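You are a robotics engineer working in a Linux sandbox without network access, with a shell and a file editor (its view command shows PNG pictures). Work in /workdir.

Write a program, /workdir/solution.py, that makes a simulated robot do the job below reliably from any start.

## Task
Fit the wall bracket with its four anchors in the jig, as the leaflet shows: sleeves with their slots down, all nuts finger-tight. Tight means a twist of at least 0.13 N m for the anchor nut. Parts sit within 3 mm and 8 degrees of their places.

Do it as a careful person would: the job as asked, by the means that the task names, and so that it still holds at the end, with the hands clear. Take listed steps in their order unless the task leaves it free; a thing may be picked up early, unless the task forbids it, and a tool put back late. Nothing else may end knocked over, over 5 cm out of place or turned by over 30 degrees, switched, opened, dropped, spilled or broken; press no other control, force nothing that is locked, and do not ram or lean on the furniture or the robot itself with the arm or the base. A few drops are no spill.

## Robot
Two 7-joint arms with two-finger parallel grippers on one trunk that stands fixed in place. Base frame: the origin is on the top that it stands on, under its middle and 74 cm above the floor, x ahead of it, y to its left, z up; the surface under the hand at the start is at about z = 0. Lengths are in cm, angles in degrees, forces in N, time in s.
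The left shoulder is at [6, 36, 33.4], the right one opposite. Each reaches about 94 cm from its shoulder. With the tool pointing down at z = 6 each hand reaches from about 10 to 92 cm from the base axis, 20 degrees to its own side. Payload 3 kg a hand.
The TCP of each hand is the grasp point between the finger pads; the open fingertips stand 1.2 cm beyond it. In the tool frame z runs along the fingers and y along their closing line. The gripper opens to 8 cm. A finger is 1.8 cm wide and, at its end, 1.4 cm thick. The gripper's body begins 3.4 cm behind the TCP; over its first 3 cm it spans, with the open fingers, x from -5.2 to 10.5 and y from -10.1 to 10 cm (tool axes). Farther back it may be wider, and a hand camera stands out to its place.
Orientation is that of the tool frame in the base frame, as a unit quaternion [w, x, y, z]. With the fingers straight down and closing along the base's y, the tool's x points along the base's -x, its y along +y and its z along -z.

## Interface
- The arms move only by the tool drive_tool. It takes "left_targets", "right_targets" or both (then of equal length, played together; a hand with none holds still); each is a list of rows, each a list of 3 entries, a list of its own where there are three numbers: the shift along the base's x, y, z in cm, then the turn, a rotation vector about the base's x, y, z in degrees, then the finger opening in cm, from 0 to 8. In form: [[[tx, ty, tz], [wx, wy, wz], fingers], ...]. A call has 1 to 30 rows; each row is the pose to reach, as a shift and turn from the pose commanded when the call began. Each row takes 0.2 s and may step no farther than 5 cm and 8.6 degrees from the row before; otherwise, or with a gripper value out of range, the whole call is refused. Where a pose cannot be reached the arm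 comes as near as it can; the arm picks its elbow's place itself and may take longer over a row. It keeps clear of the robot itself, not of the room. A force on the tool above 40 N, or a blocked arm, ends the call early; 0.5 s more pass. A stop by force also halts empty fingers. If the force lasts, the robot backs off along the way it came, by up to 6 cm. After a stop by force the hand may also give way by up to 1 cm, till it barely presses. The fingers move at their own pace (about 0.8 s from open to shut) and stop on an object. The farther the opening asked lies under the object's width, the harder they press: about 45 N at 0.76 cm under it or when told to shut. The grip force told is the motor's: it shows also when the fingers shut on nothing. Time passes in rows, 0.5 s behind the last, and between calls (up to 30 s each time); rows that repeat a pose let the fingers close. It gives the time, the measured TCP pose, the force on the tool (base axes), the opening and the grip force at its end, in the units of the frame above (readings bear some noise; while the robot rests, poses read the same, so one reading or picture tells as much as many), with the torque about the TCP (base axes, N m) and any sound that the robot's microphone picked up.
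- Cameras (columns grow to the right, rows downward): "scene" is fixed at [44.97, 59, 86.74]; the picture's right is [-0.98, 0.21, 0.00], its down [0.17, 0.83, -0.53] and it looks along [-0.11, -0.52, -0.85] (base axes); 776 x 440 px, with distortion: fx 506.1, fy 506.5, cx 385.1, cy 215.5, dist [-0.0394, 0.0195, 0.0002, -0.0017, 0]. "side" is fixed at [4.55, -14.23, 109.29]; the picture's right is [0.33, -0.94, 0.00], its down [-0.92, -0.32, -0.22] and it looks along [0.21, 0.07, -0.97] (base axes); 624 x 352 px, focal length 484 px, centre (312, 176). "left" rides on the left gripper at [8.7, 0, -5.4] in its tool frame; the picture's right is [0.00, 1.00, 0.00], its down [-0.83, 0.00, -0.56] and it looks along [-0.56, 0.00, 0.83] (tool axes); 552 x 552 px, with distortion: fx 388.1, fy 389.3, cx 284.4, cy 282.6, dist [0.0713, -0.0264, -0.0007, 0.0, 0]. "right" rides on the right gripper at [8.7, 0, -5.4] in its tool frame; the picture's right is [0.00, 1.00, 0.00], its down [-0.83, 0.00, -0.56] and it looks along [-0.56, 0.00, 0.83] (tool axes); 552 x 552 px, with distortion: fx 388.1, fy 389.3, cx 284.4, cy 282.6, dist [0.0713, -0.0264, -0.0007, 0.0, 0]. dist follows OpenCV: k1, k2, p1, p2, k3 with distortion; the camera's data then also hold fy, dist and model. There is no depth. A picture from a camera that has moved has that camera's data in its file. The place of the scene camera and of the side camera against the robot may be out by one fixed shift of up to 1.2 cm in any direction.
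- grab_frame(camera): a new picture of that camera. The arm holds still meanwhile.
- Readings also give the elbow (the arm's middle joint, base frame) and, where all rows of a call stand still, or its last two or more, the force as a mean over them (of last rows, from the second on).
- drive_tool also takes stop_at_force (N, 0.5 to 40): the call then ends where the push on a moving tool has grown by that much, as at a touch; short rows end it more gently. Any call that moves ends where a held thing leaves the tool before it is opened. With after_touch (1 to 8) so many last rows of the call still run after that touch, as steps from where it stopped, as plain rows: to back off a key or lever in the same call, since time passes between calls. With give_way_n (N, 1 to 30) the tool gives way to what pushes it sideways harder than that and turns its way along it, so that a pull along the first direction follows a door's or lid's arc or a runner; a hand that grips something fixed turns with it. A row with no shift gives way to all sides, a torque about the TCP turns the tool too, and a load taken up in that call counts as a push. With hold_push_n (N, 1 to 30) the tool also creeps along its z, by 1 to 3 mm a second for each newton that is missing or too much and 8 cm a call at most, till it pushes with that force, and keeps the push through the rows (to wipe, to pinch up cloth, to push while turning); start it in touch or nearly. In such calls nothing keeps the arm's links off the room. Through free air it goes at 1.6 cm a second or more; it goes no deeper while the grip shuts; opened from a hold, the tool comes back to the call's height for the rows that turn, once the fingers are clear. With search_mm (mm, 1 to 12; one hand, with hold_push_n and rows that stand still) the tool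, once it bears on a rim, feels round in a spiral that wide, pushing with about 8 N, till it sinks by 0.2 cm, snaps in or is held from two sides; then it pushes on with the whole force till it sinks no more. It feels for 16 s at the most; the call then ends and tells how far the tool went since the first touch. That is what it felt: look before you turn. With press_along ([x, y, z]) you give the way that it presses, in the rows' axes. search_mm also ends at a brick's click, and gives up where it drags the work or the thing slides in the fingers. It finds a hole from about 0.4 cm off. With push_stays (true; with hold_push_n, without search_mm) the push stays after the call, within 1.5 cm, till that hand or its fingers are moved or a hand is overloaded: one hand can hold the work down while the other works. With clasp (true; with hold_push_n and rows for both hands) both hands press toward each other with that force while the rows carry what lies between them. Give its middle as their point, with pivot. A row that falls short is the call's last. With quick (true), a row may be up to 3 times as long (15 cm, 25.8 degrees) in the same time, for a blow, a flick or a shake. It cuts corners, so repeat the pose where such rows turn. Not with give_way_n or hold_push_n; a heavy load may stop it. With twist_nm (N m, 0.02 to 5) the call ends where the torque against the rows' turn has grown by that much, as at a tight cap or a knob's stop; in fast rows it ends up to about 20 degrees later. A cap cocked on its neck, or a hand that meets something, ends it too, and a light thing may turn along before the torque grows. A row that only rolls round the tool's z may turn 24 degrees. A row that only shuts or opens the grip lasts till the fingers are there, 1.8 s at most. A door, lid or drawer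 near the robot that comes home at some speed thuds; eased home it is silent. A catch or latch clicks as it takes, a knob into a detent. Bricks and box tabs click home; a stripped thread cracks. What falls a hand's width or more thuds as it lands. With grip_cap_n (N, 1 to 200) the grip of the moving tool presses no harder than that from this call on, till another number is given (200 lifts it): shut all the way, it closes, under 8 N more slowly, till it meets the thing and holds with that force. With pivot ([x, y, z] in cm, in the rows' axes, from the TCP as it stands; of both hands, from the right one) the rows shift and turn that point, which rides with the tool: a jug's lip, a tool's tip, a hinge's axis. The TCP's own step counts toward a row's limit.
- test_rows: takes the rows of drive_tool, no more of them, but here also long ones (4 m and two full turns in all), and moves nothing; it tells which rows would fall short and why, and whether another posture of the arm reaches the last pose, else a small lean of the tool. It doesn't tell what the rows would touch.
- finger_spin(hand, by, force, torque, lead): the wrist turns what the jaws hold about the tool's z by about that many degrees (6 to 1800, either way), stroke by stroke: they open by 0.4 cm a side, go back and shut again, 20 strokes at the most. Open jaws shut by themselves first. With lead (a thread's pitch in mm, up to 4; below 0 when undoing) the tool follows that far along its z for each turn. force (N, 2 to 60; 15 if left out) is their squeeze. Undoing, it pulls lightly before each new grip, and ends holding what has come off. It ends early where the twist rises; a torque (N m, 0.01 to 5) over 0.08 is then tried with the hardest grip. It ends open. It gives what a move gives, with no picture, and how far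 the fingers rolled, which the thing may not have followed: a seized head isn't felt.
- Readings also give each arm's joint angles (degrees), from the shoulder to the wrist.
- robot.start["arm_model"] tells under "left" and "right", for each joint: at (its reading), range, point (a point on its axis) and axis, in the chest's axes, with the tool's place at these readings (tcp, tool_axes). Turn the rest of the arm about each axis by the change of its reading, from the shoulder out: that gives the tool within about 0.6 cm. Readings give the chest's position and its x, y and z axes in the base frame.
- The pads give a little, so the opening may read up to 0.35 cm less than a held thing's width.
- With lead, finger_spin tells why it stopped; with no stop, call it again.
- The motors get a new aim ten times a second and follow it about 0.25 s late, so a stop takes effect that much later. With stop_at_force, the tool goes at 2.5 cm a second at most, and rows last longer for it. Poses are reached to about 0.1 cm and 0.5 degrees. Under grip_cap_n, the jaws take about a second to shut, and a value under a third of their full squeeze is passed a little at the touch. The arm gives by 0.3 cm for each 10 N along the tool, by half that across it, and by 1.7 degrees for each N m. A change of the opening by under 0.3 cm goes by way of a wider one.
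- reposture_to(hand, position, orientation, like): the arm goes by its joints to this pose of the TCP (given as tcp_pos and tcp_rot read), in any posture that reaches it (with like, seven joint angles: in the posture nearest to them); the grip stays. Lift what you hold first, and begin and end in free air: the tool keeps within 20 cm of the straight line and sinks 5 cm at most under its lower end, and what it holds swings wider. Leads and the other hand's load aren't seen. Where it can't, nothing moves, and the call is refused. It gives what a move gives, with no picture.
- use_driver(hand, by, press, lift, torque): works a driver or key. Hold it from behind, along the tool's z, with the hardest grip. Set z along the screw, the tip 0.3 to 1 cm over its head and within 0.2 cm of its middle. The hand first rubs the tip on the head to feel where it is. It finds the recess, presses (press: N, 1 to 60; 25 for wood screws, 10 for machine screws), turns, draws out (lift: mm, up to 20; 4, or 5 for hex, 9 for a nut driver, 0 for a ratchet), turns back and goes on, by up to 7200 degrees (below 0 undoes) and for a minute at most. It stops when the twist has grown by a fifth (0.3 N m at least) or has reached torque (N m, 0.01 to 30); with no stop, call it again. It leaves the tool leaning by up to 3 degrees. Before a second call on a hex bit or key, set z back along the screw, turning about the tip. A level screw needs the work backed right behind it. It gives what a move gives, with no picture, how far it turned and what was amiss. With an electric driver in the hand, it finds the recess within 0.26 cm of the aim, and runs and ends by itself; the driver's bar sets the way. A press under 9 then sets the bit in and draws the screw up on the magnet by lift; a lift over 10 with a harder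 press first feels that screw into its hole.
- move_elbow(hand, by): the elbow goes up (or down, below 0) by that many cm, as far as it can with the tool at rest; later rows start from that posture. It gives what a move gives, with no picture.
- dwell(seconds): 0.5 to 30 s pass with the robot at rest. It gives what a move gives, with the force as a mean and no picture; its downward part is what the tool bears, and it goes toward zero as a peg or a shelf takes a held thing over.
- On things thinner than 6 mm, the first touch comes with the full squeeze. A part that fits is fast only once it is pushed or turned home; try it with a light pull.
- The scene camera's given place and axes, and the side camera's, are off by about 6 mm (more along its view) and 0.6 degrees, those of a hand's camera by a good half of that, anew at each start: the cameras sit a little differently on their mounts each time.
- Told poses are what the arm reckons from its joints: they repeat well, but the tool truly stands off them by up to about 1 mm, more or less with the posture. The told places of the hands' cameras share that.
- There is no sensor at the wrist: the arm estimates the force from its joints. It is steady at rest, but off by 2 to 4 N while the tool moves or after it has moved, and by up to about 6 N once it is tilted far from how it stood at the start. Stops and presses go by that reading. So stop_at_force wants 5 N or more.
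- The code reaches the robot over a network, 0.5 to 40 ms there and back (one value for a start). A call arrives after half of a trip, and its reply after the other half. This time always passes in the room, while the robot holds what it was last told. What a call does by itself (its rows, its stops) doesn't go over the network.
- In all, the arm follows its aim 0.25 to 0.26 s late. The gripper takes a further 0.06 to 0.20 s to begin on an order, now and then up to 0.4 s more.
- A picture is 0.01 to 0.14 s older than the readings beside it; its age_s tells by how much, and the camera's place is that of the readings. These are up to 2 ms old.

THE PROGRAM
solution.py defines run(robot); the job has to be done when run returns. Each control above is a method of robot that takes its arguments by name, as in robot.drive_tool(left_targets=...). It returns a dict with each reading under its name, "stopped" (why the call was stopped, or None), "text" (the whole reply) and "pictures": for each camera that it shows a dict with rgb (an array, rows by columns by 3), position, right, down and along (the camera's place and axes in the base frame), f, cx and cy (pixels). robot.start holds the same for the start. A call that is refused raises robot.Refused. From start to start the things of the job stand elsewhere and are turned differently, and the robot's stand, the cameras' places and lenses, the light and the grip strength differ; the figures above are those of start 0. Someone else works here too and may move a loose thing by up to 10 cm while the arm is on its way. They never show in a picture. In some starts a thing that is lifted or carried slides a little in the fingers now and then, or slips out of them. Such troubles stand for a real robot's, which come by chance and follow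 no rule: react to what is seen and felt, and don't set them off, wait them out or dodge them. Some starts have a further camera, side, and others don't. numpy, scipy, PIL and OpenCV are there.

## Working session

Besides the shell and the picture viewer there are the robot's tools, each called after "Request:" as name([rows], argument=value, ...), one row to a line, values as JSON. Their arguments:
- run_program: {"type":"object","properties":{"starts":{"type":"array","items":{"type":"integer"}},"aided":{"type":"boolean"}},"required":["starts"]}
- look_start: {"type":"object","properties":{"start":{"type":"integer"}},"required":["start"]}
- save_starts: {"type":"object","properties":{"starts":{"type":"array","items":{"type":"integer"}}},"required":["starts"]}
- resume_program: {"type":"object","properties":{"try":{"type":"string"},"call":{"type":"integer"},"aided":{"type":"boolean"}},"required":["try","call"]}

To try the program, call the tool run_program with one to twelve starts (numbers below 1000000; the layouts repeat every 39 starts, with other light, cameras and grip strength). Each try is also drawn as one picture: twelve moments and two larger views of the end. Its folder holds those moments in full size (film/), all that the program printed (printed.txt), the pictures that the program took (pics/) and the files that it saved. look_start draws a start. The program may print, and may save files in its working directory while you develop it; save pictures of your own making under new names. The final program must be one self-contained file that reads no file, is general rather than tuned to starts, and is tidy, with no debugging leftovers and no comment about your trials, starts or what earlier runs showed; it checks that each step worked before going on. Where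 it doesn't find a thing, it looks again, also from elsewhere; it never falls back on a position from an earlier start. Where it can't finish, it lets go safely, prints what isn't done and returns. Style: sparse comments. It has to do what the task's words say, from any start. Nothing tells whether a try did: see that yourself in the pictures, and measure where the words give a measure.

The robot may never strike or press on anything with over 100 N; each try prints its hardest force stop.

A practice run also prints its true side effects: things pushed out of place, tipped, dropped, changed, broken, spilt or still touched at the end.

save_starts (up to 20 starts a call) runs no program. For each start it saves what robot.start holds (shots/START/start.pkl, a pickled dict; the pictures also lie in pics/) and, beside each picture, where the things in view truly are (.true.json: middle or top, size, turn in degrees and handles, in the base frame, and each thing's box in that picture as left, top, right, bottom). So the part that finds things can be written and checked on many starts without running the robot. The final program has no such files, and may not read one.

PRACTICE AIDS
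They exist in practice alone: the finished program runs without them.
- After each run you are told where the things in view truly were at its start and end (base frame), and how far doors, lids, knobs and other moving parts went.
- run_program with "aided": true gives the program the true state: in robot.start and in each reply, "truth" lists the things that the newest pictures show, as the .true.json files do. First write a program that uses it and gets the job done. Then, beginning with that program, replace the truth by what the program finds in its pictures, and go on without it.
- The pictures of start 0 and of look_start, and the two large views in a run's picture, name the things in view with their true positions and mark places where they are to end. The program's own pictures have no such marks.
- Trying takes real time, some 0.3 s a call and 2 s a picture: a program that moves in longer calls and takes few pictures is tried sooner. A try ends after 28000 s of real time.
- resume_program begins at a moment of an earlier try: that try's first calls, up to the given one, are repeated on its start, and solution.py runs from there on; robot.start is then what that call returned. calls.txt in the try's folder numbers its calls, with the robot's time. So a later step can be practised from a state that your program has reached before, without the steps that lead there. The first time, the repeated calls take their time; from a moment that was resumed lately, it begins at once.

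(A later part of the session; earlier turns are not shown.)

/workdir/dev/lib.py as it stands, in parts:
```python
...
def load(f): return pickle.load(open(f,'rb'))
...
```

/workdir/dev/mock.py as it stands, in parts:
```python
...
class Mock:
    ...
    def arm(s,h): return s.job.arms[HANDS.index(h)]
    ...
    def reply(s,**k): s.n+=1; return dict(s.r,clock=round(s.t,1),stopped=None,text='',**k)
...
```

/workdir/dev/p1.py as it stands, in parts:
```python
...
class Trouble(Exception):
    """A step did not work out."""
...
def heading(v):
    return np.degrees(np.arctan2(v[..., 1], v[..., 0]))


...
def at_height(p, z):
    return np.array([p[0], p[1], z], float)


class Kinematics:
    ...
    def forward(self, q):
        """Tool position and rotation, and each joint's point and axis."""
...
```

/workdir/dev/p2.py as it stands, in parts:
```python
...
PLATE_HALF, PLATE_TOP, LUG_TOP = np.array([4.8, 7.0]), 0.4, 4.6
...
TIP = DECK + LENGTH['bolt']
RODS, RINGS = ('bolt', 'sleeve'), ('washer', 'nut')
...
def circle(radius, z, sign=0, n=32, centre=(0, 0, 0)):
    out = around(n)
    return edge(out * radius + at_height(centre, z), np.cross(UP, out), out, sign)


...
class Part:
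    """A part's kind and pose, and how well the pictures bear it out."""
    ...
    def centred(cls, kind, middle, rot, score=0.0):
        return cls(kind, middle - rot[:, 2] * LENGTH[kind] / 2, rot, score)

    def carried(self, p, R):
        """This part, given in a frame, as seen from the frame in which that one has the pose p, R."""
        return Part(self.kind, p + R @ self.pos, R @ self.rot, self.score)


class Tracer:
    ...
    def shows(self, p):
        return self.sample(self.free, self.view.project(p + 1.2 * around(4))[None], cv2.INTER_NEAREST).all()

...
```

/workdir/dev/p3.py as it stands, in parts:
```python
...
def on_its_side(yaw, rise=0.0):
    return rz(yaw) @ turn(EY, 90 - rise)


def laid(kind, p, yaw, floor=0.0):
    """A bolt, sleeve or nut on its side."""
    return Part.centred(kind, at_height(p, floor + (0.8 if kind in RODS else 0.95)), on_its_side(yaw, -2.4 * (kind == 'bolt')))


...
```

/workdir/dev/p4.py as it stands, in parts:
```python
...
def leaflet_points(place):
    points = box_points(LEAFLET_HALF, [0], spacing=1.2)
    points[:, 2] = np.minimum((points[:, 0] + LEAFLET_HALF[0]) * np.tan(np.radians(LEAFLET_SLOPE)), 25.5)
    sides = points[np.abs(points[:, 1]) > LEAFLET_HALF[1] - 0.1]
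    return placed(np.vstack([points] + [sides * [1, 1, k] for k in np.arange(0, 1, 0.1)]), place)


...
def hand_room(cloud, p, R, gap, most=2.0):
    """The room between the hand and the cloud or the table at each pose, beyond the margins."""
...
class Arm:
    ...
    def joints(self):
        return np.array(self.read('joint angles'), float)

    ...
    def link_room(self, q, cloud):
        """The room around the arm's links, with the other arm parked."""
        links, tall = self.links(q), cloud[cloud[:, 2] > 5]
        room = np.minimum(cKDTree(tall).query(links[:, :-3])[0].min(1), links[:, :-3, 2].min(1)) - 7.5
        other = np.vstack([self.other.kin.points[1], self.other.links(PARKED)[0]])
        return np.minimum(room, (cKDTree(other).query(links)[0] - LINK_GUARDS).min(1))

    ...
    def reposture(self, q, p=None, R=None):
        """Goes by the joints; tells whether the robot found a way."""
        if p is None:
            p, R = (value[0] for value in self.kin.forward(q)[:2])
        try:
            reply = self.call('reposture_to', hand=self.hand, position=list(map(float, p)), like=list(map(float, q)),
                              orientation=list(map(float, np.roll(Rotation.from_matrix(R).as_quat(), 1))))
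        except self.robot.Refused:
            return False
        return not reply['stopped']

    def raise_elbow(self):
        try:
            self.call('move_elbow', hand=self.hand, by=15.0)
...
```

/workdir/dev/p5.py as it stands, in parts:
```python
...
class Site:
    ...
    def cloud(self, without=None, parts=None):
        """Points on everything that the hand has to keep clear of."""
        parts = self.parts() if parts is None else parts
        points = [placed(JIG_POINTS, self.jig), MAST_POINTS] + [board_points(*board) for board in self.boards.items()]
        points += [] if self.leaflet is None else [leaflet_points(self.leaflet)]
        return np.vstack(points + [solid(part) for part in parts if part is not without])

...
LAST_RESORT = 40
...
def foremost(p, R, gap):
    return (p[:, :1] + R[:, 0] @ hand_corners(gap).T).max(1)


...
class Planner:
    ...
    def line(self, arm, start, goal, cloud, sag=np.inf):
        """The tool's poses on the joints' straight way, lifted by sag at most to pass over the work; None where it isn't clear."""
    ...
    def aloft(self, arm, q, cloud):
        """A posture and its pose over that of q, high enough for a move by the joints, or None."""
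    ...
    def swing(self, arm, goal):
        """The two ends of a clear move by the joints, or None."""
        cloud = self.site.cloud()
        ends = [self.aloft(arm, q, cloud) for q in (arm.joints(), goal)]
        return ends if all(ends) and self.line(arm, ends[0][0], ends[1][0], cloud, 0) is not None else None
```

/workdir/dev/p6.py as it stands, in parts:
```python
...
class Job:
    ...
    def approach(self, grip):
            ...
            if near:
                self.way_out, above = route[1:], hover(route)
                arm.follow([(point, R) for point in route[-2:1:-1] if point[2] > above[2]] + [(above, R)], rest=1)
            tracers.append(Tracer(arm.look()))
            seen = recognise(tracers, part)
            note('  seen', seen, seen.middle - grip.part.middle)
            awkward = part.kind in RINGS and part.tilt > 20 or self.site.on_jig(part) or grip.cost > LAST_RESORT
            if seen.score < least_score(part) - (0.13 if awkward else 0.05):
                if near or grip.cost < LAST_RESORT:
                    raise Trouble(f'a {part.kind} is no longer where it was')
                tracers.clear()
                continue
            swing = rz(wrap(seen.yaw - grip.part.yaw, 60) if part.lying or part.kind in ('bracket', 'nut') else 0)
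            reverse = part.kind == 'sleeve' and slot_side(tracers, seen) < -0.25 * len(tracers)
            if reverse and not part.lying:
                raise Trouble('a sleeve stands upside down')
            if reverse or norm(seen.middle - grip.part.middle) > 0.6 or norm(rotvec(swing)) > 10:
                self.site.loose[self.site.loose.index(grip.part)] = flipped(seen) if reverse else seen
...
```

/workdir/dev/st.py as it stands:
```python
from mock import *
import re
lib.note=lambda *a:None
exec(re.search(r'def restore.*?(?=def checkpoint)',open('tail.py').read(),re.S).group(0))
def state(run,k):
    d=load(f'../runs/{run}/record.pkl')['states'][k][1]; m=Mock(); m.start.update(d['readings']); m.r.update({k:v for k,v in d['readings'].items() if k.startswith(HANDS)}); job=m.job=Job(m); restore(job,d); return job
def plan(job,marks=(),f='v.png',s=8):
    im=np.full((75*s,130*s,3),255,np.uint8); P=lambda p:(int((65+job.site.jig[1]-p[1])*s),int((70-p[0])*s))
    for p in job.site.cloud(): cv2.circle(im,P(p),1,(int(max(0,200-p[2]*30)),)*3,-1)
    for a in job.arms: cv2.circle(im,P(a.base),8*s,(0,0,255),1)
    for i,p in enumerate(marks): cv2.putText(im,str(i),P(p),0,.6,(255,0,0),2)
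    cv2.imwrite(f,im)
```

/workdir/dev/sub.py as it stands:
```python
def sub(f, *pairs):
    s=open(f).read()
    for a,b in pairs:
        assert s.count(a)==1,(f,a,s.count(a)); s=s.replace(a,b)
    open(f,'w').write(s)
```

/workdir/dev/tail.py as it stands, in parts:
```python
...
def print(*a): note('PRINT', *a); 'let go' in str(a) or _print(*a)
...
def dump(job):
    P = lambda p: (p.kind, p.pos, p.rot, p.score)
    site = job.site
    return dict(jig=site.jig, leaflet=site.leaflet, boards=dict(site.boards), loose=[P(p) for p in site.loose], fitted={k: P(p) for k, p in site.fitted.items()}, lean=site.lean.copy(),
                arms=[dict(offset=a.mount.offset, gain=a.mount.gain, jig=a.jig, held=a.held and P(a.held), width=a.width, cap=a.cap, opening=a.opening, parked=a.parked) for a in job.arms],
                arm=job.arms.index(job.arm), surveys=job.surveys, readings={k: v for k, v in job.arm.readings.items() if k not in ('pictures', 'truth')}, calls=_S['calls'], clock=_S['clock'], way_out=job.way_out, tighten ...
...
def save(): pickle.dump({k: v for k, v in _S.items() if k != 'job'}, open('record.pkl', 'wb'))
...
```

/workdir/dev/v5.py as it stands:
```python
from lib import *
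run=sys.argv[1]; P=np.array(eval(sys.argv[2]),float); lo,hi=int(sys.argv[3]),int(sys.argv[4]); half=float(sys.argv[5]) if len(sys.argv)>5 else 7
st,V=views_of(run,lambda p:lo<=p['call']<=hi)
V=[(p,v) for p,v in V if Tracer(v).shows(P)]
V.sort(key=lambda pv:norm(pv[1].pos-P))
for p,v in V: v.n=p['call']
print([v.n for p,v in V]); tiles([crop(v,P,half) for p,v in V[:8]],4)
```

```bash
cd /workdir/dev; cat > e9.py <<'E'
from st import *
job=state('029_start687',30); site=job.site; arm=job.arms[0]; pl=job.planner
s=site.loose.pop(); q0=np.array([-27.8,16.1,-2.7,122.6,40.2,69.2,38.6]); q1=np.array([33.,-1.2,-3.1,132.4,15.7,83.,-163.8])
p,R=(v[0] for v in arm.kin.forward(q0)[:2]); arm.held=Part('sleeve',s.pos,s.rot).carried(-np.array([53.59,52.02,1.7])@R,R.T); arm.opening=0; cloud=site.cloud()
q=np.linspace(q0,q1,21); P,RR=arm.kin.forward(q)[:2]
L=leaflet_points(site.leaflet)
for k in range(21): print(q[k].round(0),P[k].round(1),round(heading(RR[k][:,1])-90),hand_room(L,P[k:k+1],RR[k:k+1],0,5).round(1),arm.link_room(q[k:k+1],cloud).round(1),foremost(P[k:k+1],RR[k:k+1],0).round(1))
print(pl.line(arm,q0,q1,cloud,0) is not None)
# what robot's joints at the stop
qs=np.array([[6.9,-7.6,3.5,146.7,.9,39.3,-31.2]]); P,RR=arm.kin.forward(qs)[:2]; print(P,hand_room(L,P,RR,0,5))
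E
python3 e9.py; sed -n 1,100p p1.py | grep -n "def \|class "
```

```text
[-28.  16.  -3. 123.  40.  69.  39.] [53.7 52.  18.1] -267 [5.] [21.] [63.7]
[-25.  15.  -3. 123.  39.  70.  28.] [53.9 49.4 18.4] 82 [5.] [18.4] [64.5]
[-22.  14.  -3. 124.  38.  71.  18.] [54.  46.8 18.8] 69 [3.] [15.8] [65.2]
[-19.  14.  -3. 124.  37.  71.   8.] [53.9 44.2 19.2] 57 [0.7] [13.4] [65.2]
[-16.  13.  -3. 125.  35.  72.  -2.] [53.7 41.6 19.5] 44 [1.7] [11.1] [65.]
[-13.  12.  -3. 125.  34.  73. -12.] [53.3 39.2 19.9] 30 [3.2] [9.2] [64.2]
[-10.  11.  -3. 126.  33.  73. -22.] [52.8 36.8 20.2] 16 [3.7] [7.7] [64.]
[ -7.  10.  -3. 126.  32.  74. -32.] [52.2 34.4 20.5] 0 [3.5] [6.7] [63.4]
[ -3.   9.  -3. 127.  30.  75. -42.] [51.5 32.1 20.9] -16 [2.1] [6.4] [64.3]
[ -0.   8.  -3. 127.  29.  75. -52.] [50.6 30.  21.2] -32 [1.4] [6.7] [64.9]
[  3.   7.  -3. 128.  28.  76. -63.] [49.7 27.9 21.5] -49 [1.4] [7.1] [64.9]
[  6.   7.  -3. 128.  27.  77. -73.] [48.7 25.9 21.9] -65 [1.9] [7.6] [64.5]
[  9.   6.  -3. 128.  26.  77. -83.] [47.5 24.  22.2] -81 [3.1] [8.2] [63.9]
[ 12.   5.  -3. 129.  24.  78. -93.] [46.3 22.2 22.5] -96 [4.2] [8.8] [62.6]
[  15.    4.   -3.  129.   23.   79. -103.] [45.  20.4 22.8] -110 [5.] [9.6] [61.6]
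[  18.    3.   -3.  130.   22.   80. -113.] [43.7 18.9 23.1] -124 [5.] [10.4] [60.8]
[  21.    2.   -3.  130.   21.   80. -123.] [42.3 17.4 23.4] -137 [5.] [11.3] [60.]
[  24.    1.   -3.  131.   19.   81. -133.] [40.9 16.  23.7] -150 [5.] [12.3] [58.8]
[  27.    1.   -3.  131.   18.   82. -144.] [39.4 14.7 24. ] -162 [5.] [13.4] [57.]
[  30.   -0.   -3.  132.   17.   82. -154.] [37.9 13.5 24.3] -174 [5.] [14.7] [54.8]
[  33.   -1.   -3.  132.   16.   83. -164.] [36.4 12.5 24.6] -186 [5.] [16.] [53.3]
True
[[50.04 27.95 21.73]] [5.]
16:class Trouble(Exception):
20:class Unreached(Trouble):
24:def turn(axis, angle):
28:def rz(angle):
32:def rotvec(R):
36:def tool(yaw, pitch=0.0):
41:def wrap(angle, period=360.0):
45:def heading(v):
49:def norm(v):
53:def unit(v):
57:def at_height(p, z):
61:class Kinematics:
64:    def __init__(self, model, origin, axes):
74:    def forward(self, q):
86:    def solve(self, p, R, seed, rounds=14, margin=3.0):
```

```bash
cd /workdir/runs/029_start687; ls pics | grep png | sort -n | sed -n '290,302p' | tr '\n' ' '; python3 -c "
from PIL import Image, ImageDraw
import glob
P=sorted(glob.glob('pics/*.png'),key=lambda s:int(s.split('/')[-1].split('_')[0]))
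P=[p for p in P if '/000_' not in p]
W=Image.new('RGB',(4*400,2*400))
for k,i in enumerate((268,269,270,287,290,291,293,294)):
    im=Image.open(P[i]).resize((400,400)); ImageDraw.Draw(im).text((5,5),P[i],fill='red'); W.paste(im,(k%4*400,k//4*400))
W.save('/workdir/dev/v.png')"; grep -h "reposture_to" ../029_*/log.txt ../026_*/log.txt | grep -v "s $" | grep -v "head pan\|heard: thud" | cut -c1-250 | head -20
```

```text
943_right.png 950_left.png 952_left.png 958_left.png 970_left.png 973_left.png 977_left.png 979_left.png 988_left.png 993_left.png 1001_left.png 1009_left.png 1014_left.png   REFUSED reposture_to it found no way there; nothing moved
  REFUSED reposture_to it found no way there; nothing moved
  REFUSED reposture_to it found no way there; nothing moved
  REFUSED reposture_to it found no way there; nothing moved
  REFUSED reposture_to it found no way there; nothing moved
  REFUSED reposture_to it found no way there; nothing moved
  REFUSED reposture_to it found no way there; nothing moved
  REFUSED reposture_to it found no way there; nothing moved
  REFUSED reposture_to it found no way there; nothing moved
  REFUSED reposture_to it found no way there; nothing moved
  REFUSED reposture_to it found no way there; nothing moved
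  REFUSED reposture_to it found no way there; nothing moved
  REFUSED reposture_to it found no way there; nothing moved
  REFUSED reposture_to it found no way there; nothing moved
  REFUSED reposture_to it found no way there; nothing moved
  REFUSED reposture_to it found no way there; nothing moved
  REFUSED reposture_to it found no way there; nothing moved
  REFUSED reposture_to it found no way there; nothing moved
  REFUSED reposture_to it found no way there; nothing moved
  REFUSED reposture_to it found no way there; nothing moved
```

View /workdir/dev/v.png

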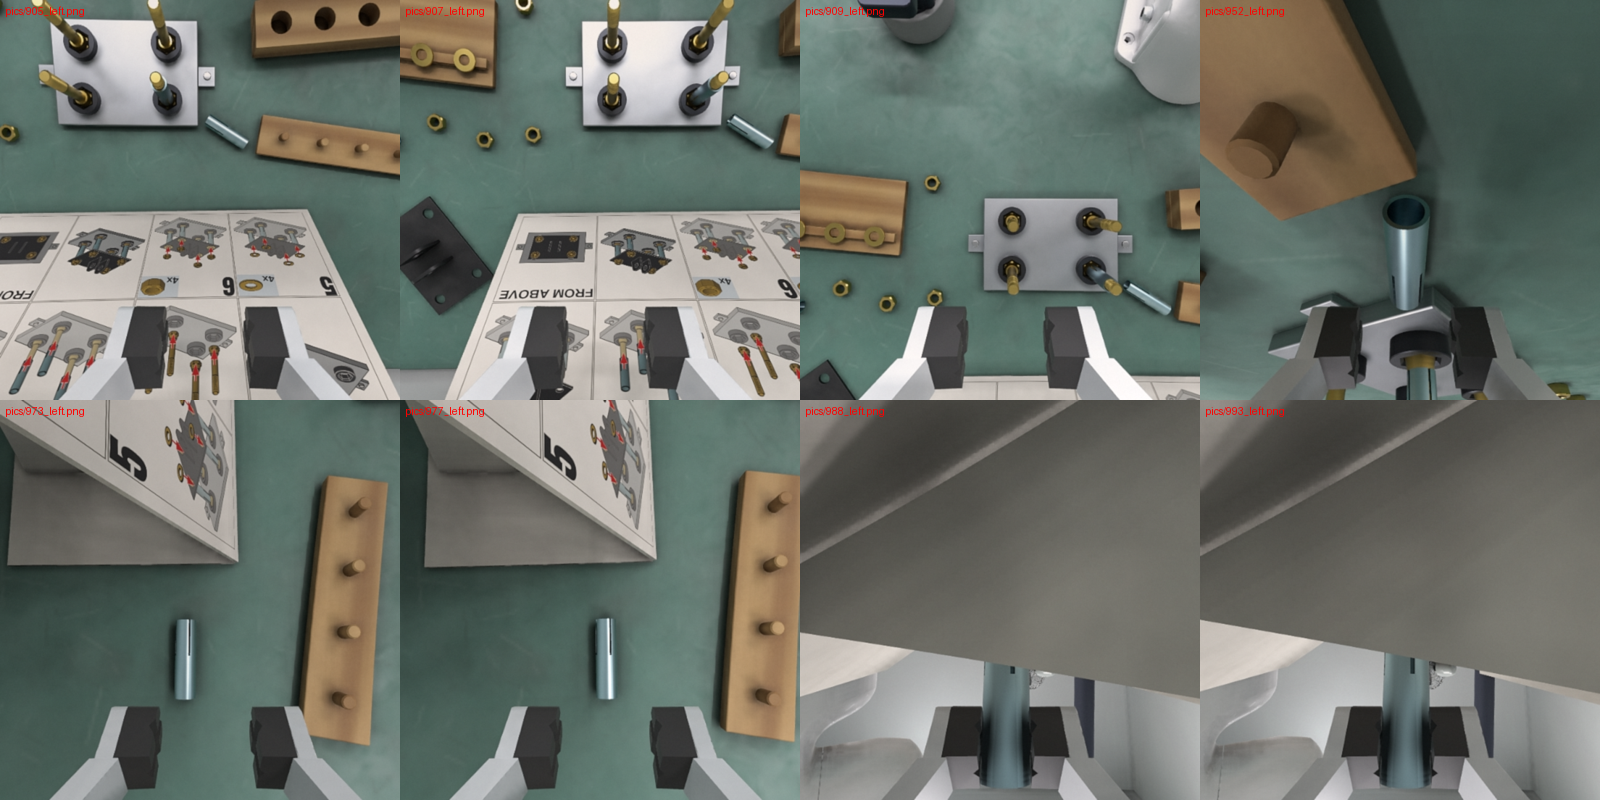

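```bash
cd /workdir/dev; cat > e10.py <<'E'
from st import *
import glob
job=state('029_start687',30)
pat=re.compile(r'call (left|right) (\w+) ([\d.]+|None) \[(.*?)\] ([\d.]+) ([-\d.]+) \[.*?\] \[(.*?)\] #(\d+)')
D=[]
for f in sorted(glob.glob('../runs/02[4-9]_*/log.txt')):
    last={}; t0=None; prev=None; cpu=0
    for l in open(f):
        m=pat.search(l)
        if not m: continue
        h,name,t,p,gap,_,q,n=m.groups(); q=np.array(q.split(),float); p=np.array(p.split(),float)
        if name=='reposture_to' and h in last and t0 and prev=='drive_tool' and 'stopped' not in l:
            D.append((f[8:20],int(n),h,float(t)-t0,last[h][0],q,last[h][1],p))
        last[h]=(q,p); prev=name
        if t!='None': t0=float(t)
pickle.dump(D,open('rep.pkl','wb'))
dq=np.array([np.abs(d[5]-d[4]) for d in D]); T=np.array([d[3] for d in D]); print(len(D))
m=dq.max(1)
for lo in range(20,360,20):
    k=(m>=lo)&(m<lo+20)
    if k.any(): print(lo,k.sum(),np.percentile(T[k],[0,10,50,90,97,100]).round(1))
E
python3 e10.py
```

```text
1548
20 253 [1.2 1.5 1.7 2.3 2.5 2.7]
40 353 [1.6 1.9 2.1 2.4 2.7 4.1]
60 233 [2.1 2.3 2.6 2.9 3.1 3.7]
80 387 [2.6 2.8 3.  3.3 3.5 8.4]
100 103 [3.  3.2 3.6 4.1 4.3 5. ]
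120 74 [ 3.5  3.6  3.8  4.4 10.2 13.4]
140 40 [4.  4.1 4.4 4.9 5.2 5.3]
160 34 [4.6 4.6 4.8 5.8 6.  6.6]
180 26 [5.  5.  5.2 5.5 5.6 5.7]
200 11 [5.5 5.6 5.7 6.2 6.2 6.2]
220 14 [6.1 6.1 6.5 6.8 7.1 7.3]
240 10 [6.4 6.4 6.5 6.6 6.8 6.9]
260 3 [6.8 6.8 6.9 7.  7.  7. ]
280 1 [7.4 7.4 7.4 7.4 7.4 7.4]
```

```bash
cd /workdir/dev; cat > e11.py <<'E'
from st import *
D=pickle.load(open('rep.pkl','rb'))
dq=np.array([np.abs(d[5]-d[4]) for d in D]); T=np.array([d[3] for d in D]); m=dq.max(1)
ex=T-(0.75+m/41)
print(np.histogram(ex,[-1,-.2,0,.2,.4,.6,.8,1,1.5,2,4,20]))
np.set_printoptions(precision=0,suppress=True,linewidth=200)
for k in np.argsort(-ex)[:16]:
    d=D[k]; print(d[0],d[1],d[2][0],round(ex[k],1),d[4],d[5],d[6],d[7])
E
python3 e11.py
```

```text
(array([ 53, 389, 362, 528, 100,  44,  53,  11,   4,   0,   4]), array([-1. , -0.2,  0. ,  0.2,  0.4,  0.6,  0.8,  1. ,  1.5,  2. ,  4. , 20. ]))
029_start665 480 r 9.5 [ 80.  10.   6. 130.  -3.  36.  14.] [-48. -38.  -1. 141.  -1.  77.   1.] [10. 18. 19.] [ 29. -63.  42.]
029_start665 380 r 7.9 [  62.   -6.   21.  138.   -8.   41. -129.] [ 75.   3.   4. 134.  -1.  34.   2.] [14. 14. 27.] [16. 17. 23.]
029_start665 449 r 7.6 [  62.   -7.   21.  138.   -8.   41. -129.] [-48. -38.  -2. 141.  -1.  77.   1.] [14. 13. 27.] [ 28. -63.  42.]
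029_start665 457 l 5.4 [ 44. -38.   1. 141.   1.  77. -10.] [-48. -38.  -1. 141.  -1.  77.   1.] [31. 11. 42.] [29. 63. 42.]
026_start553 831 r 2.0 [ 85.  15.  -1. 129. -56.  63. -39.] [ 70.   7.  -0. 129.   0.  45. -26.] [23. 11. 17.] [25. 14. 22.]
024_start445 256 r 1.6 [69. 55.  7. 50. 25. 73. 91.] [ 45. -38.  -0. 141.  -0.  77. -84.] [21. 43. 25.] [ 31. -11.  42.]
025_start533 156 r 1.6 [ 60.  37.  17.  87.  12.  51. 102.] [-49. -38.  -1. 141.  -0.  77.   0.] [22. 35. 22.] [ 28. -63.  42.]
024_start432 126 r 1.5 [ 63.  35.  13.  90.  15.  50. 100.] [-49. -38.  -1. 141.  -0.  77.   0.] [22. 34. 21.] [ 28. -63.  42.]
026_start553 1044 r 1.3 [ 71.  12.   1. 124.  -0.  43. -21.] [  2.   0.  -8. 142. -12.  53. -27.] [24. 17. 19.] [ 48. -43.  18.]
025_start519 426 r 1.2 [ 62.   3.  14. 132.  26.  40.  93.] [-48. -38.  -1. 141.  -1.  77.   1.] [16. 17. 24.] [ 29. -63.  42.]
025_start538 843 r 1.1 [ 51.  -5.   9. 146.   1.  39. -53.] [ 32.  -0.  -7. 140.  -0.  41. -52.] [29.  3. 20.] [ 49. -15.  20.]
029_start687 384 l 1.1 [-51. -38.   1. 141.   0.  77.  -0.] [ -0. -45.   0.  60.  -0. 100.   0.] [29. 63. 42.] [ 14.  36. 100.]
026_start567 1063 r 1.1 [-41. -39.  -7. 141.  -5.  77.   5.] [ -1. -45.  -0.  60.   1. 100.  -0.] [ 29. -63.  42.] [ 14. -36. 100.]
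029_start700 436 r 1.1 [-41. -38.  -7. 141.  -4.  77.   4.] [ -0. -45.   0.  60.   0. 100.  -0.] [ 28. -63.  42.] [ 14. -36. 100.]
024_start431 446 l 1.0 [-15. -23.   2. 153.  -4.  70. -11.] [ 55.  11.  -2. 114.   8.  73.  19.] [36. 44. 25.] [35. -7. 25.]
025_start509 125 r 1.0 [  45.    6.   11.  135.    9.   46. -137.] [  24.    2.   -7.  140.   18.   42. -117.] [31.  5. 18.] [ 50. -20.  18.]
```

```bash
cd /workdir/dev; cat > e12.py <<'E'
from st import *
import json,glob
from PIL import Image
def proj(c,P):
    A=np.array([c['right'],c['down'],c['along']]); q=(np.array(P,float)-c['position'])@A.T; q=q[q[:,2]>2]
    K=np.array([[c['f'],0,c['cx']],[0,c.get('fy',c['f']),c['cy']],[0,0,1]])
    return cv2.projectPoints(q,np.zeros(3),np.zeros(3),K,np.array(c.get('dist',[0]*5),float))[0][:,0]
L=leaflet_points(np.array([60.17,21.04,0,0])); L=L[(np.abs(L[:,1]-21.04)>20.9)|(L[:,2]>25)]
W=np.zeros((552,552*2+776,3),np.uint8); x=0
for n in ('000_scene','000_left','973_left'):
    f='../runs/029_start687/pics/'+n; im=cv2.imread(f+'.png'); c=json.load(open(f+'.json'))
    for u,v in proj(c,L):
        if abs(u)<2000 and abs(v)<2000: cv2.circle(im,(int(u),int(v)),1,(0,0,255),-1)
    W[:im.shape[0],x:x+im.shape[1]]=im; x+=im.shape[1]
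cv2.imwrite('v.png',W)
E
python3 e12.py; cd ../runs; for r in 029_start665 029_start684 029_start693; do echo == $r; grep -n "^DROP\|^LANDED\|^PRINT\|doubtful\|relocated\|^set aside\|^pick\|CHECKPOINT\|seen" $r/log.txt | tail -22 | cut -c1-150; done
```

```text
== 029_start665
1682:DROP washer 3 travel <washer [ 28.83 -13.63  16.04] y-60 t0 s0.00>
1685:PRINT Trying again: let go
1739:LANDED washer [28.7, -13.6, 0.1] y -151.0 t 0 found <washer [ 28.85 -13.65   0.07] y0 t0 s0.86> off 0.16
1740:CHECKPOINT 52 advance washer call 1128 clock 1739.0
1742:pick left <washer [ 28.85 -13.65   0.07] y0 t0 s0.86> yaw -124 pitch 36 cost 43.57 [ 71.94  25.14   2.58 107.96 -29.06  74.63 -34.77]
1751:  seen <washer [ 28.65 -13.62   0.06] y1 t0 s0.81> [-0.2   0.04 -0.01]
1755:  seen <washer [ 28.66 -13.6    0.04] y1 t0 s0.77> [-0.19  0.06 -0.03]
1762:PRINT Trying again: the fingers did not get hold of a washer
1817:LANDED washer [29.3, -12.4, 0.1] y -170.0 t 0 found <washer [ 29.45 -12.39   0.08] y0 t0 s0.82> off 0.15
1818:CHECKPOINT 53 advance washer call 1184 clock 1823.0
1819:PRINT Trying again: no hand can get at a washer
1872:LANDED washer [29.3, -12.4, 0.1] y -170.0 t 0 found <washer [ 29.46 -12.41   0.08] y0 t0 s0.81> off 0.16
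1873:CHECKPOINT 54 advance washer call 1223 clock 1882.5
1874:PRINT Trying again: no hand can get at a washer
1927:LANDED washer [29.3, -12.4, 0.1] y -170.0 t 0 found <washer [ 29.43 -12.41   0.11] y0 t0 s0.82> off 0.13
1928:CHECKPOINT 55 advance washer call 1262 clock 1943.3
1929:PRINT Trying again: no hand can get at a washer
1982:LANDED washer [29.3, -12.4, 0.1] y -170.0 t 0 found <washer [ 29.46 -12.42   0.05] y0 t0 s0.85> off 0.17
1983:CHECKPOINT 56 advance washer call 1301 clock 2002.4
1984:PRINT Trying again: no hand can get at a washer
1985:PRINT END 'stuck' 12
1986:CHECKPOINT 57 end call 1301 clock 2002.4
== 029_start684
1267:  seen <washer [ 27.05 -30.53   2.08] y0 t0 s0.69> [-0.1 -0.1 -0. ]
1271:  seen <washer [ 27.06 -30.54   2.1 ] y0 t0 s0.70> [-0.1  -0.11  0.01]
1288:CHECKPOINT 36 washer 2 call 848 clock 1262.9
1297:CHECKPOINT 37 advance washer call 851 clock 1265.4
1298:PRINT Trying again: a washer was not found
1352:LANDED washer [30.3, -19.9, 1.3] y 50.0 t 90 found <sleeve [28.78 -7.16  5.84] y-0 t0 s0.00> off 13.61
1353:CHECKPOINT 38 advance washer call 891 clock 1312.2
1354:PRINT Trying again: a washer was not found
1407:LANDED washer [30.3, -19.9, 1.3] y 50.0 t 90 found <sleeve [28.78 -7.16  5.84] y-0 t0 s0.00> off 13.61
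1408:CHECKPOINT 39 advance washer call 930 clock 1366.1
1409:PRINT Trying again: a washer was not found
1462:LANDED washer [30.3, -19.9, 1.3] y 50.0 t 90 found <sleeve [28.78 -7.16  5.84] y-0 t0 s0.00> off 13.61
1463:CHECKPOINT 40 advance washer call 969 clock 1418.6
1464:PRINT Trying again: a washer was not found
1517:LANDED washer [30.3, -19.9, 1.3] y 50.0 t 90 found <sleeve [28.78 -7.16  5.84] y-0 t0 s0.00> off 13.61
1518:CHECKPOINT 41 advance washer call 1008 clock 1471.7
1519:PRINT Trying again: a washer was not found
1572:LANDED washer [30.3, -19.9, 1.3] y 50.0 t 90 found <sleeve [28.78 -7.16  5.84] y-0 t0 s0.00> off 13.61
1573:CHECKPOINT 42 advance washer call 1047 clock 1523.6
1574:PRINT Trying again: a washer was not found
1575:PRINT END 'stuck' 12
1576:CHECKPOINT 43 end call 1047 clock 1523.6
== 029_start693
1743:  doubtful <sleeve [45.82 23.98  0.88] y93 t90 s0.58>
1745:  relocated <sleeve [45.75 23.98  1.66] y91 t96 s0.60>
1760:  doubtful <washer [ 23.49 -31.98   2.11] y0 t0 s0.54>
1761:  relocated <washer [ 23.41 -31.98   2.12] y0 t0 s0.56>
1763:LANDED sleeve [45.3, 24.0, 0.8] y -178.0 t 90 found <sleeve [45.75 23.98  1.66] y91 t96 s0.60> off 0.97
1764:LANDED sleeve [38.8, 31.3, 0.8] y -150.0 t 90 found <sleeve [39.23 31.38  0.93] y120 t90 s0.61> off 0.45
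1765:CHECKPOINT 33 advance sleeve call 1162 clock 1990.0
1767:pick left <sleeve [39.23 31.38  0.93] y120 t90 s0.61> yaw -240 pitch 42 cost 7.27 [ 25.67  -1.02 -24.37 154.76  88.43  34.4   41.2 ]
1772:  seen <sleeve [39.23 31.38  0.93] y120 t90 s0.00> [0. 0. 0.]
1773:PRINT Trying again: a sleeve is no longer where it was
1839:  doubtful <sleeve [45.82 24.06  0.89] y93 t89 s0.56>
1841:  relocated <sleeve [45.8  24.02  0.93] y92 t90 s0.57>
1848:  doubtful <sleeve [38.81 31.17  0.9 ] y120 t90 s0.55>
1850:  relocated <sleeve [39.19 31.42  1.08] y120 t90 s0.56>
1852:LANDED sleeve [45.3, 24.0, 0.8] y -178.0 t 90 found <sleeve [45.8  24.02  0.93] y92 t90 s0.57> off 0.52
1853:LANDED sleeve [38.8, 31.3, 0.8] y -150.0 t 90 found <sleeve [39.19 31.42  1.08] y120 t90 s0.56> off 0.49
1854:CHECKPOINT 34 advance sleeve call 1219 clock 2087.7
1856:pick left <sleeve [39.19 31.42  1.08] y120 t90 s0.56> yaw -240 pitch 42 cost 6.61 [ 24.73  -2.46 -27.49 156.36  84.88  35.56  40.59]
1866:  seen <sleeve [39.19 31.42  1.08] y120 t90 s0.00> [0. 0. 0.]
1867:PRINT Trying again: a sleeve is no longer where it was
1868:PRINT END 'stuck' 6
1869:CHECKPOINT 35 end call 1228 clock 2118.3
```

View /workdir/dev/v.png

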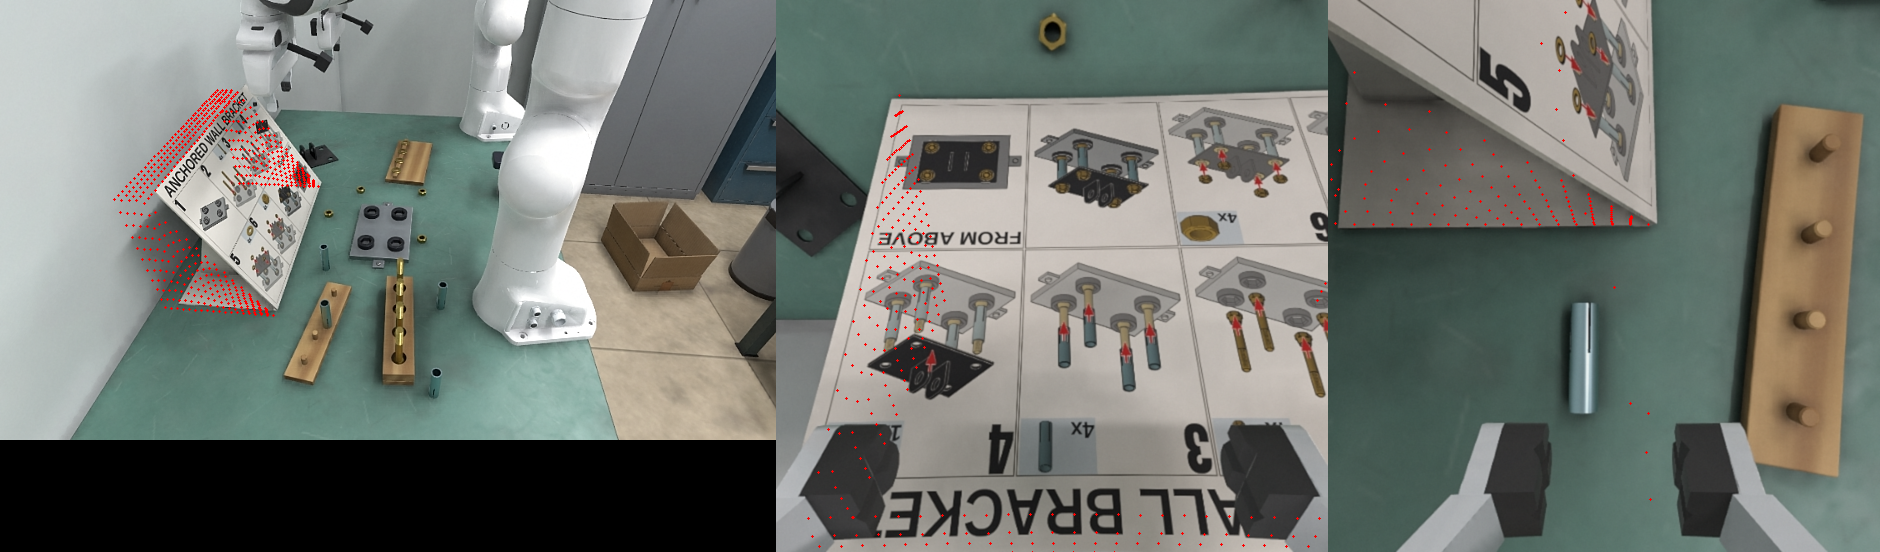

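```bash
cd /workdir/dev; cat > e13.py <<'E'
from st import *
import glob
D=pickle.load(open('rep.pkl','rb')); J={}; out=[]
for d in D:
    if d[0] not in J:
        f=glob.glob('../runs/'+d[0])[0].split('/')[-1]; J[d[0]]=state(f,-1)
    job=J[d[0]]; arm=job.arms[d[2]=='right']
    if job.site.leaflet is None: continue
    P,R=arm.kin.forward(np.linspace(d[4],d[5],15))[:2]; r=hand_room(leaflet_points(job.site.leaflet),P,R,2,10)
    out.append((r.min(),min(r[0],r[-1]),d[3]-(0.75+np.abs(d[5]-d[4]).max()/41),foremost(P,R,2).max()))
o=np.array(out)
for lo,hi in((-9,1),(1,2),(2,3),(3,4),(4,6),(6,8),(8,99)):
    k=(o[:,0]>=lo)&(o[:,0]<hi); print(lo,k.sum(),(k&(o[:,1]<hi)).sum(),np.percentile(o[k,2],[50,90,100]).round(1) if k.any() else '',o[k,3].max() if k.any() else '')
E
python3 e13.py & (python3 v5.py 029_start684 "(30.3,-19.9,1.3)" 892 935 2>&1 | tail -2; grep -n "def shows" -A6 p2.py; grep -n "def open_area" -A14 p2.py; grep -n "def washer_\|def nut_edges\|^EDGES" -A9 p2.py | head -50); wait
```

```text
[898, 933, 905, 903, 922, 924, 911]
289:    def shows(self, p):
290-        return self.sample(self.free, self.view.project(p + 1.2 * around(4))[None], cv2.INTER_NEAREST).all()
291-
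292-    def locate(self, edges, R, t):
293-        """Pixels of the edge samples, their outward normals, and which of them are in sight."""
294-        points = edges[:, :3] @ R.T + t
295-        pixels = self.view.project(points)
46:    def open_area(self, pad=0.45):
47-        """Mask of the pixels that the fingers leave free."""
48-        mask = np.ones(self.size[::-1], np.uint8)
49-        for side in (-1, 1):
50-            inner = self.gap / 2 - pad / 2
51-            for span in (((1.0 + pad, inner, 1.7 + pad), (-0.9, inner, 1.7 + pad)),
52-                         ((-0.4, inner + 0.8, 1.0 + pad), (-3.4, inner + 0.8, 2.4 + pad))):
53-                corners = [[x, side * (y0 + y), z] for z, y0, w in span for y in (0, w) for x in (-1.0, 1.0)]
54-                pixels = self.project(self.tcp + np.array(corners) @ self.rot.T)
55-                cv2.fillConvexPoly(mask, cv2.convexHull(pixels.astype(np.int32)), 0)
56-        mask[[0, 1, -2, -1]] = mask[:, [0, 1, -2, -1]] = 0
57-        return mask
58-
59-    def pixels(self, grid, z):
60-        coarse = self.project(np.dstack([grid.coarse, np.full(grid.coarse.shape[:2], z)])).astype(np.float32)
231:def washer_outline(eye):
232-    return barrel(1.293, 0, 0.25, eye)
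233-
234-
235:def washer_edges(eye):
236-    return np.vstack([washer_outline(eye), bore(0.65, 0, 0.25, eye)])
237-
238-
239:def nut_edges(eye):
240-    return np.vstack([hexagon(0, 1, eye), bore(0.6, 0, 1, eye)])
241-
242-
243-def bracket_edges(eye):
244-    holes = [rim(0.72, PLATE_TOP, 0, eye, -1, 20, c) for c in CORNERS]
245-    return np.vstack(holes + [slab(PLATE_HALF, PLATE_TOP, eye, 1, 24)])
246-
247-
248-def propped_edges(eye):
--
254:EDGES = {'bolt': bolt_edges, 'sleeve': sleeve_edges, 'bracket': bracket_edges, 'washer': washer_edges, 'nut': nut_edges}
255-
256-
257-class Part:
258-    """A part's kind and pose, and how well the pictures bear it out."""
259-
260-    def __init__(self, kind, pos, rot=np.eye(3), score=0.0):
261-        self.kind, self.pos, self.rot, self.score = kind, np.array(pos, float), rot, score
262-        self.axis = rot[:, 2]
263-        self.middle = self.pos + self.axis * LENGTH[kind] / 2
-9 16 5 [0.3 0.6 1. ] 67.64291589222842
1 19 0 [0.3 0.7 0.9] 69.67269728038357
2 26 0 [0.3 0.6 1.3] 64.06189364203092
3 20 2 [0.2 0.6 1. ] 65.96984673754791
4 59 8 [0.1 0.4 1. ] 66.95735245357254
6 91 28 [0.2 0.5 1.6] 69.60670937775507
8 1317 1317 [0.2 0.4 9.5] 74.64004804672231
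```

View /workdir/dev/v.png

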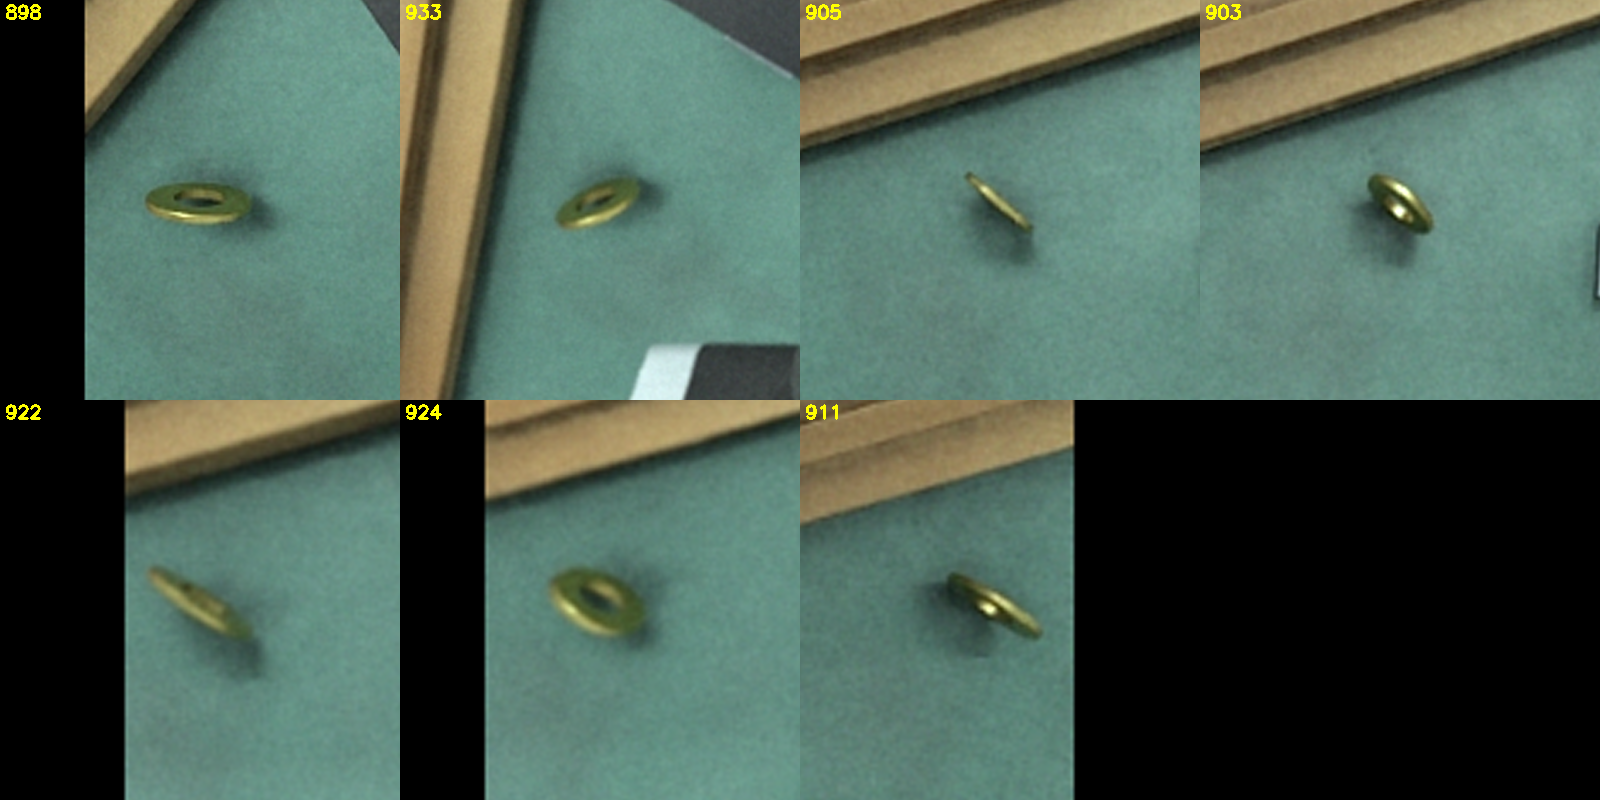

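```bash
cd /workdir/dev; python3 - <<'E'
from sub import sub
sub('p5.py',('''        """The two ends of a clear move by the joints, or None."""
        cloud = self.site.cloud()
        ends = [self.aloft(arm, q, cloud) for q in (arm.joints(), goal)]
        return ends if all(ends) and self.line(arm, ends[0][0], ends[1][0], cloud, 0) is not None else None
''','''        """The two ends of a clear move by the joints, or None; as such a move may stray, it keeps well off the leaflet."""
        cloud = self.site.cloud()
        ends = [self.aloft(arm, q, cloud) for q in (arm.joints(), goal)]
        if not all(ends) or self.line(arm, ends[0][0], ends[1][0], cloud, 0) is None:
            return None
        p, R = arm.kin.forward(np.linspace(ends[0][0], ends[1][0], 20))[:2]
        room = hand_room(cloud[cloud[:, 2] > LUG_TOP + TIP], p, R, arm.opening, 6)
        return ends if room.min() > min(room[0], room[-1]) - 1 else None
'''))
sub('p4.py',('''        except self.robot.Refused:
            return False
        return not reply['stopped']
''','''        except self.robot.Refused:
            return False
        if reply['stopped']:
            raise Trouble('the arm met something')
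        return True
'''))
sub('p6.py',('''                if near or grip.cost < LAST_RESORT:
''','''                if near or grip.cost < LAST_RESORT and tracers[0].shows(part.middle):
'''))
sub('p3.py',('''    """A bolt, sleeve or nut on its side."""
    return Part.centred(kind, at_height(p, floor + (0.8 if kind in RODS else 0.95)), on_its_side(yaw, -2.4 * (kind == 'bolt')))''',
'''    """A part other than the bracket on its side."""
    return Part.centred(kind, at_height(p, floor + {'nut': 0.95, 'washer': 1.3}.get(kind, 0.8)), on_its_side(yaw, -2.4 * (kind == 'bolt')))'''))
E
grep -n "def at_rest" -A6 p5.py; python3 mkcases.py all29.pkl 029 | tail -30; cat t_all.py
```

```text
206:def at_rest(part):
207-    """How a part comes to rest that is let go of just over the table."""
208-    if abs(part.axis[2]) > (0.9 if part.kind in RODS else 0.55):
209-        return Part(part.kind, at_height(part.middle, 0), rz(heading(part.rot[:, 0])))
210-    return laid(part.kind, part.middle, heading(part.axis))
211-
212-
75 029_start687 991 14 9 0 16 [('bolt', [29.0, 25.6, 5.7], 35), ('washer', [14.5, -3.5, 1.8], 21), ('bolt', [24.7, 14.2, 2.0], 109), ('sleeve', [40.1, -18.1, 0.8], 90), ('bolt', [33.1, 16.1, 2.5], 100), ('sleeve', [35.3, 24.9, 5.8], 23), ('washer', [23.0, -12.6, 1.8], 23), ('bolt', [35.3, 24.8, 5.9], 23), ('sleeve', [42.9, -3.3, 2.2], 76)]
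76 029_start693 42 14 3 0 16 []
77 029_start693 128 14 0 0 16 []
78 029_start693 227 14 3 2 16 [('bolt', [16.1, -5.2, 0.8], 92)]
79 029_start693 349 14 6 3 16 [('bolt', [38.6, -54.2, 0.8], 92)]
80 029_start693 450 14 9 3 16 [('bolt', [37.5, 4.9, 1.8], 90), ('sleeve', [34.1, 4.5, 2.0], 90)]
81 029_start693 561 14 3 3 16 [('sleeve', [45.3, 24.0, 0.8], 90)]
82 029_start693 648 14 3 4 16 [('sleeve', [45.3, 24.0, 0.8], 90)]
83 029_start693 705 14 9 4 16 [('sleeve', [45.3, 24.0, 0.8], 90), ('sleeve', [41.6, 5.1, 0.8], 90)]
84 029_start693 774 14 9 4 16 [('sleeve', [45.3, 24.0, 0.8], 90), ('sleeve', [41.4, 5.2, 0.8], 90)]
85 029_start693 915 14 6 6 16 [('sleeve', [45.3, 24.0, 0.8], 90), ('sleeve', [38.8, 31.3, 0.8], 90)]
86 029_start693 977 14 6 6 16 [('sleeve', [45.3, 24.0, 0.8], 90), ('sleeve', [38.8, 31.3, 0.8], 90)]
87 029_start693 1039 14 9 6 16 [('sleeve', [45.3, 24.0, 0.8], 90), ('sleeve', [38.8, 31.3, 0.8], 90)]
88 029_start693 1108 14 9 6 16 [('sleeve', [45.3, 24.0, 0.8], 90), ('sleeve', [38.8, 31.3, 0.8], 90)]
89 029_start693 1177 14 6 6 16 [('sleeve', [45.3, 24.0, 0.8], 90), ('sleeve', [38.8, 31.3, 0.8], 90)]
90 029_start700 42 14 3 0 16 [('sleeve', [39.3, 38.7, 0.8], 90)]
91 029_start700 144 14 6 1 16 [('sleeve', [39.3, 38.7, 0.8], 90), ('bolt', [44.0, -2.5, 0.8], 92)]
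92 029_start700 291 14 3 3 16 [('sleeve', [39.3, 38.7, 0.8], 90)]
93 029_start700 346 14 3 3 16 [('sleeve', [39.3, 38.7, 0.8], 90)]
94 029_start700 405 14 3 3 16 [('sleeve', [39.3, 38.7, 0.8], 90)]
95 029_start700 487 14 3 4 16 [('sleeve', [39.3, 38.7, 0.8], 90)]
96 029_start700 618 14 3 7 16 [('sleeve', [39.3, 38.7, 0.8], 90)]
97 029_start700 690 14 3 7 16 [('sleeve', [39.0, -18.2, 0.8], 90)]
98 029_start700 746 14 3 7 16 [('sleeve', [39.2, -18.0, 0.8], 90)]
99 029_start700 798 14 3 7 16 [('sleeve', [39.2, -18.0, 0.8], 90)]
100 029_start700 931 14 0 9 16 []
101 029_start700 1030 14 0 10 16 []
102 029_start700 1119 14 0 11 16 [('washer', [29.6, -5.1, 9.3], 180)]
103 029_start700 1249 14 0 13 16 [('washer', [28.8, 3.1, 9.3], 180), ('nut', [40.2, 4.7, 0.5], 180)]
104 029_start700 1373 14 0 14 16 [('washer', [28.9, 3.2, 9.3], 180), ('nut', [35.2, 3.2, 10.0], 180)]
from cs import *
for a in sys.argv[1:]:
    f,i=a.split(':'); c=load(f'all{f}.pkl')[int(i)]; t0=time.time(); S,fitted,close=case(c)
    w={k:(1 if k=='bracket' else 4)-sum(p.kind==k for p in fitted) for k in KINDS}
    asked=[]; S.find_parts(fitted,w,lambda p:asked.append(p) or [v for v in close if norm(v.tcp[:2]-p[:2])<8])
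    o=['asked %d'%len(asked)]
    def err(p):
        d,t=nearest(c,p); tt=t['tilt'] if t else 0
        if p.kind in RINGS: tt=min(tt,180-tt)
        return d,p.tilt-tt
    for p in S.parts[len(fitted):]:
        d,dt=err(p)
        if p.kind=='nut' and d>3 and p.tilt<3 and p.score>.68: continue
        if d>.35 and d<90 or abs(dt)>4 or p.tilt>6 or p.kind in RINGS and p.score<.62: o.append('%s%s d%.2f dt%.0f'%('!! ' if d>.45 or abs(dt)>6 else '',p,d,dt))
    print(a,c['run'][-3:],'%.0fs'%(time.time()-t0),{k:n for k,n in w.items() if n} or '',*o,flush=True)
```

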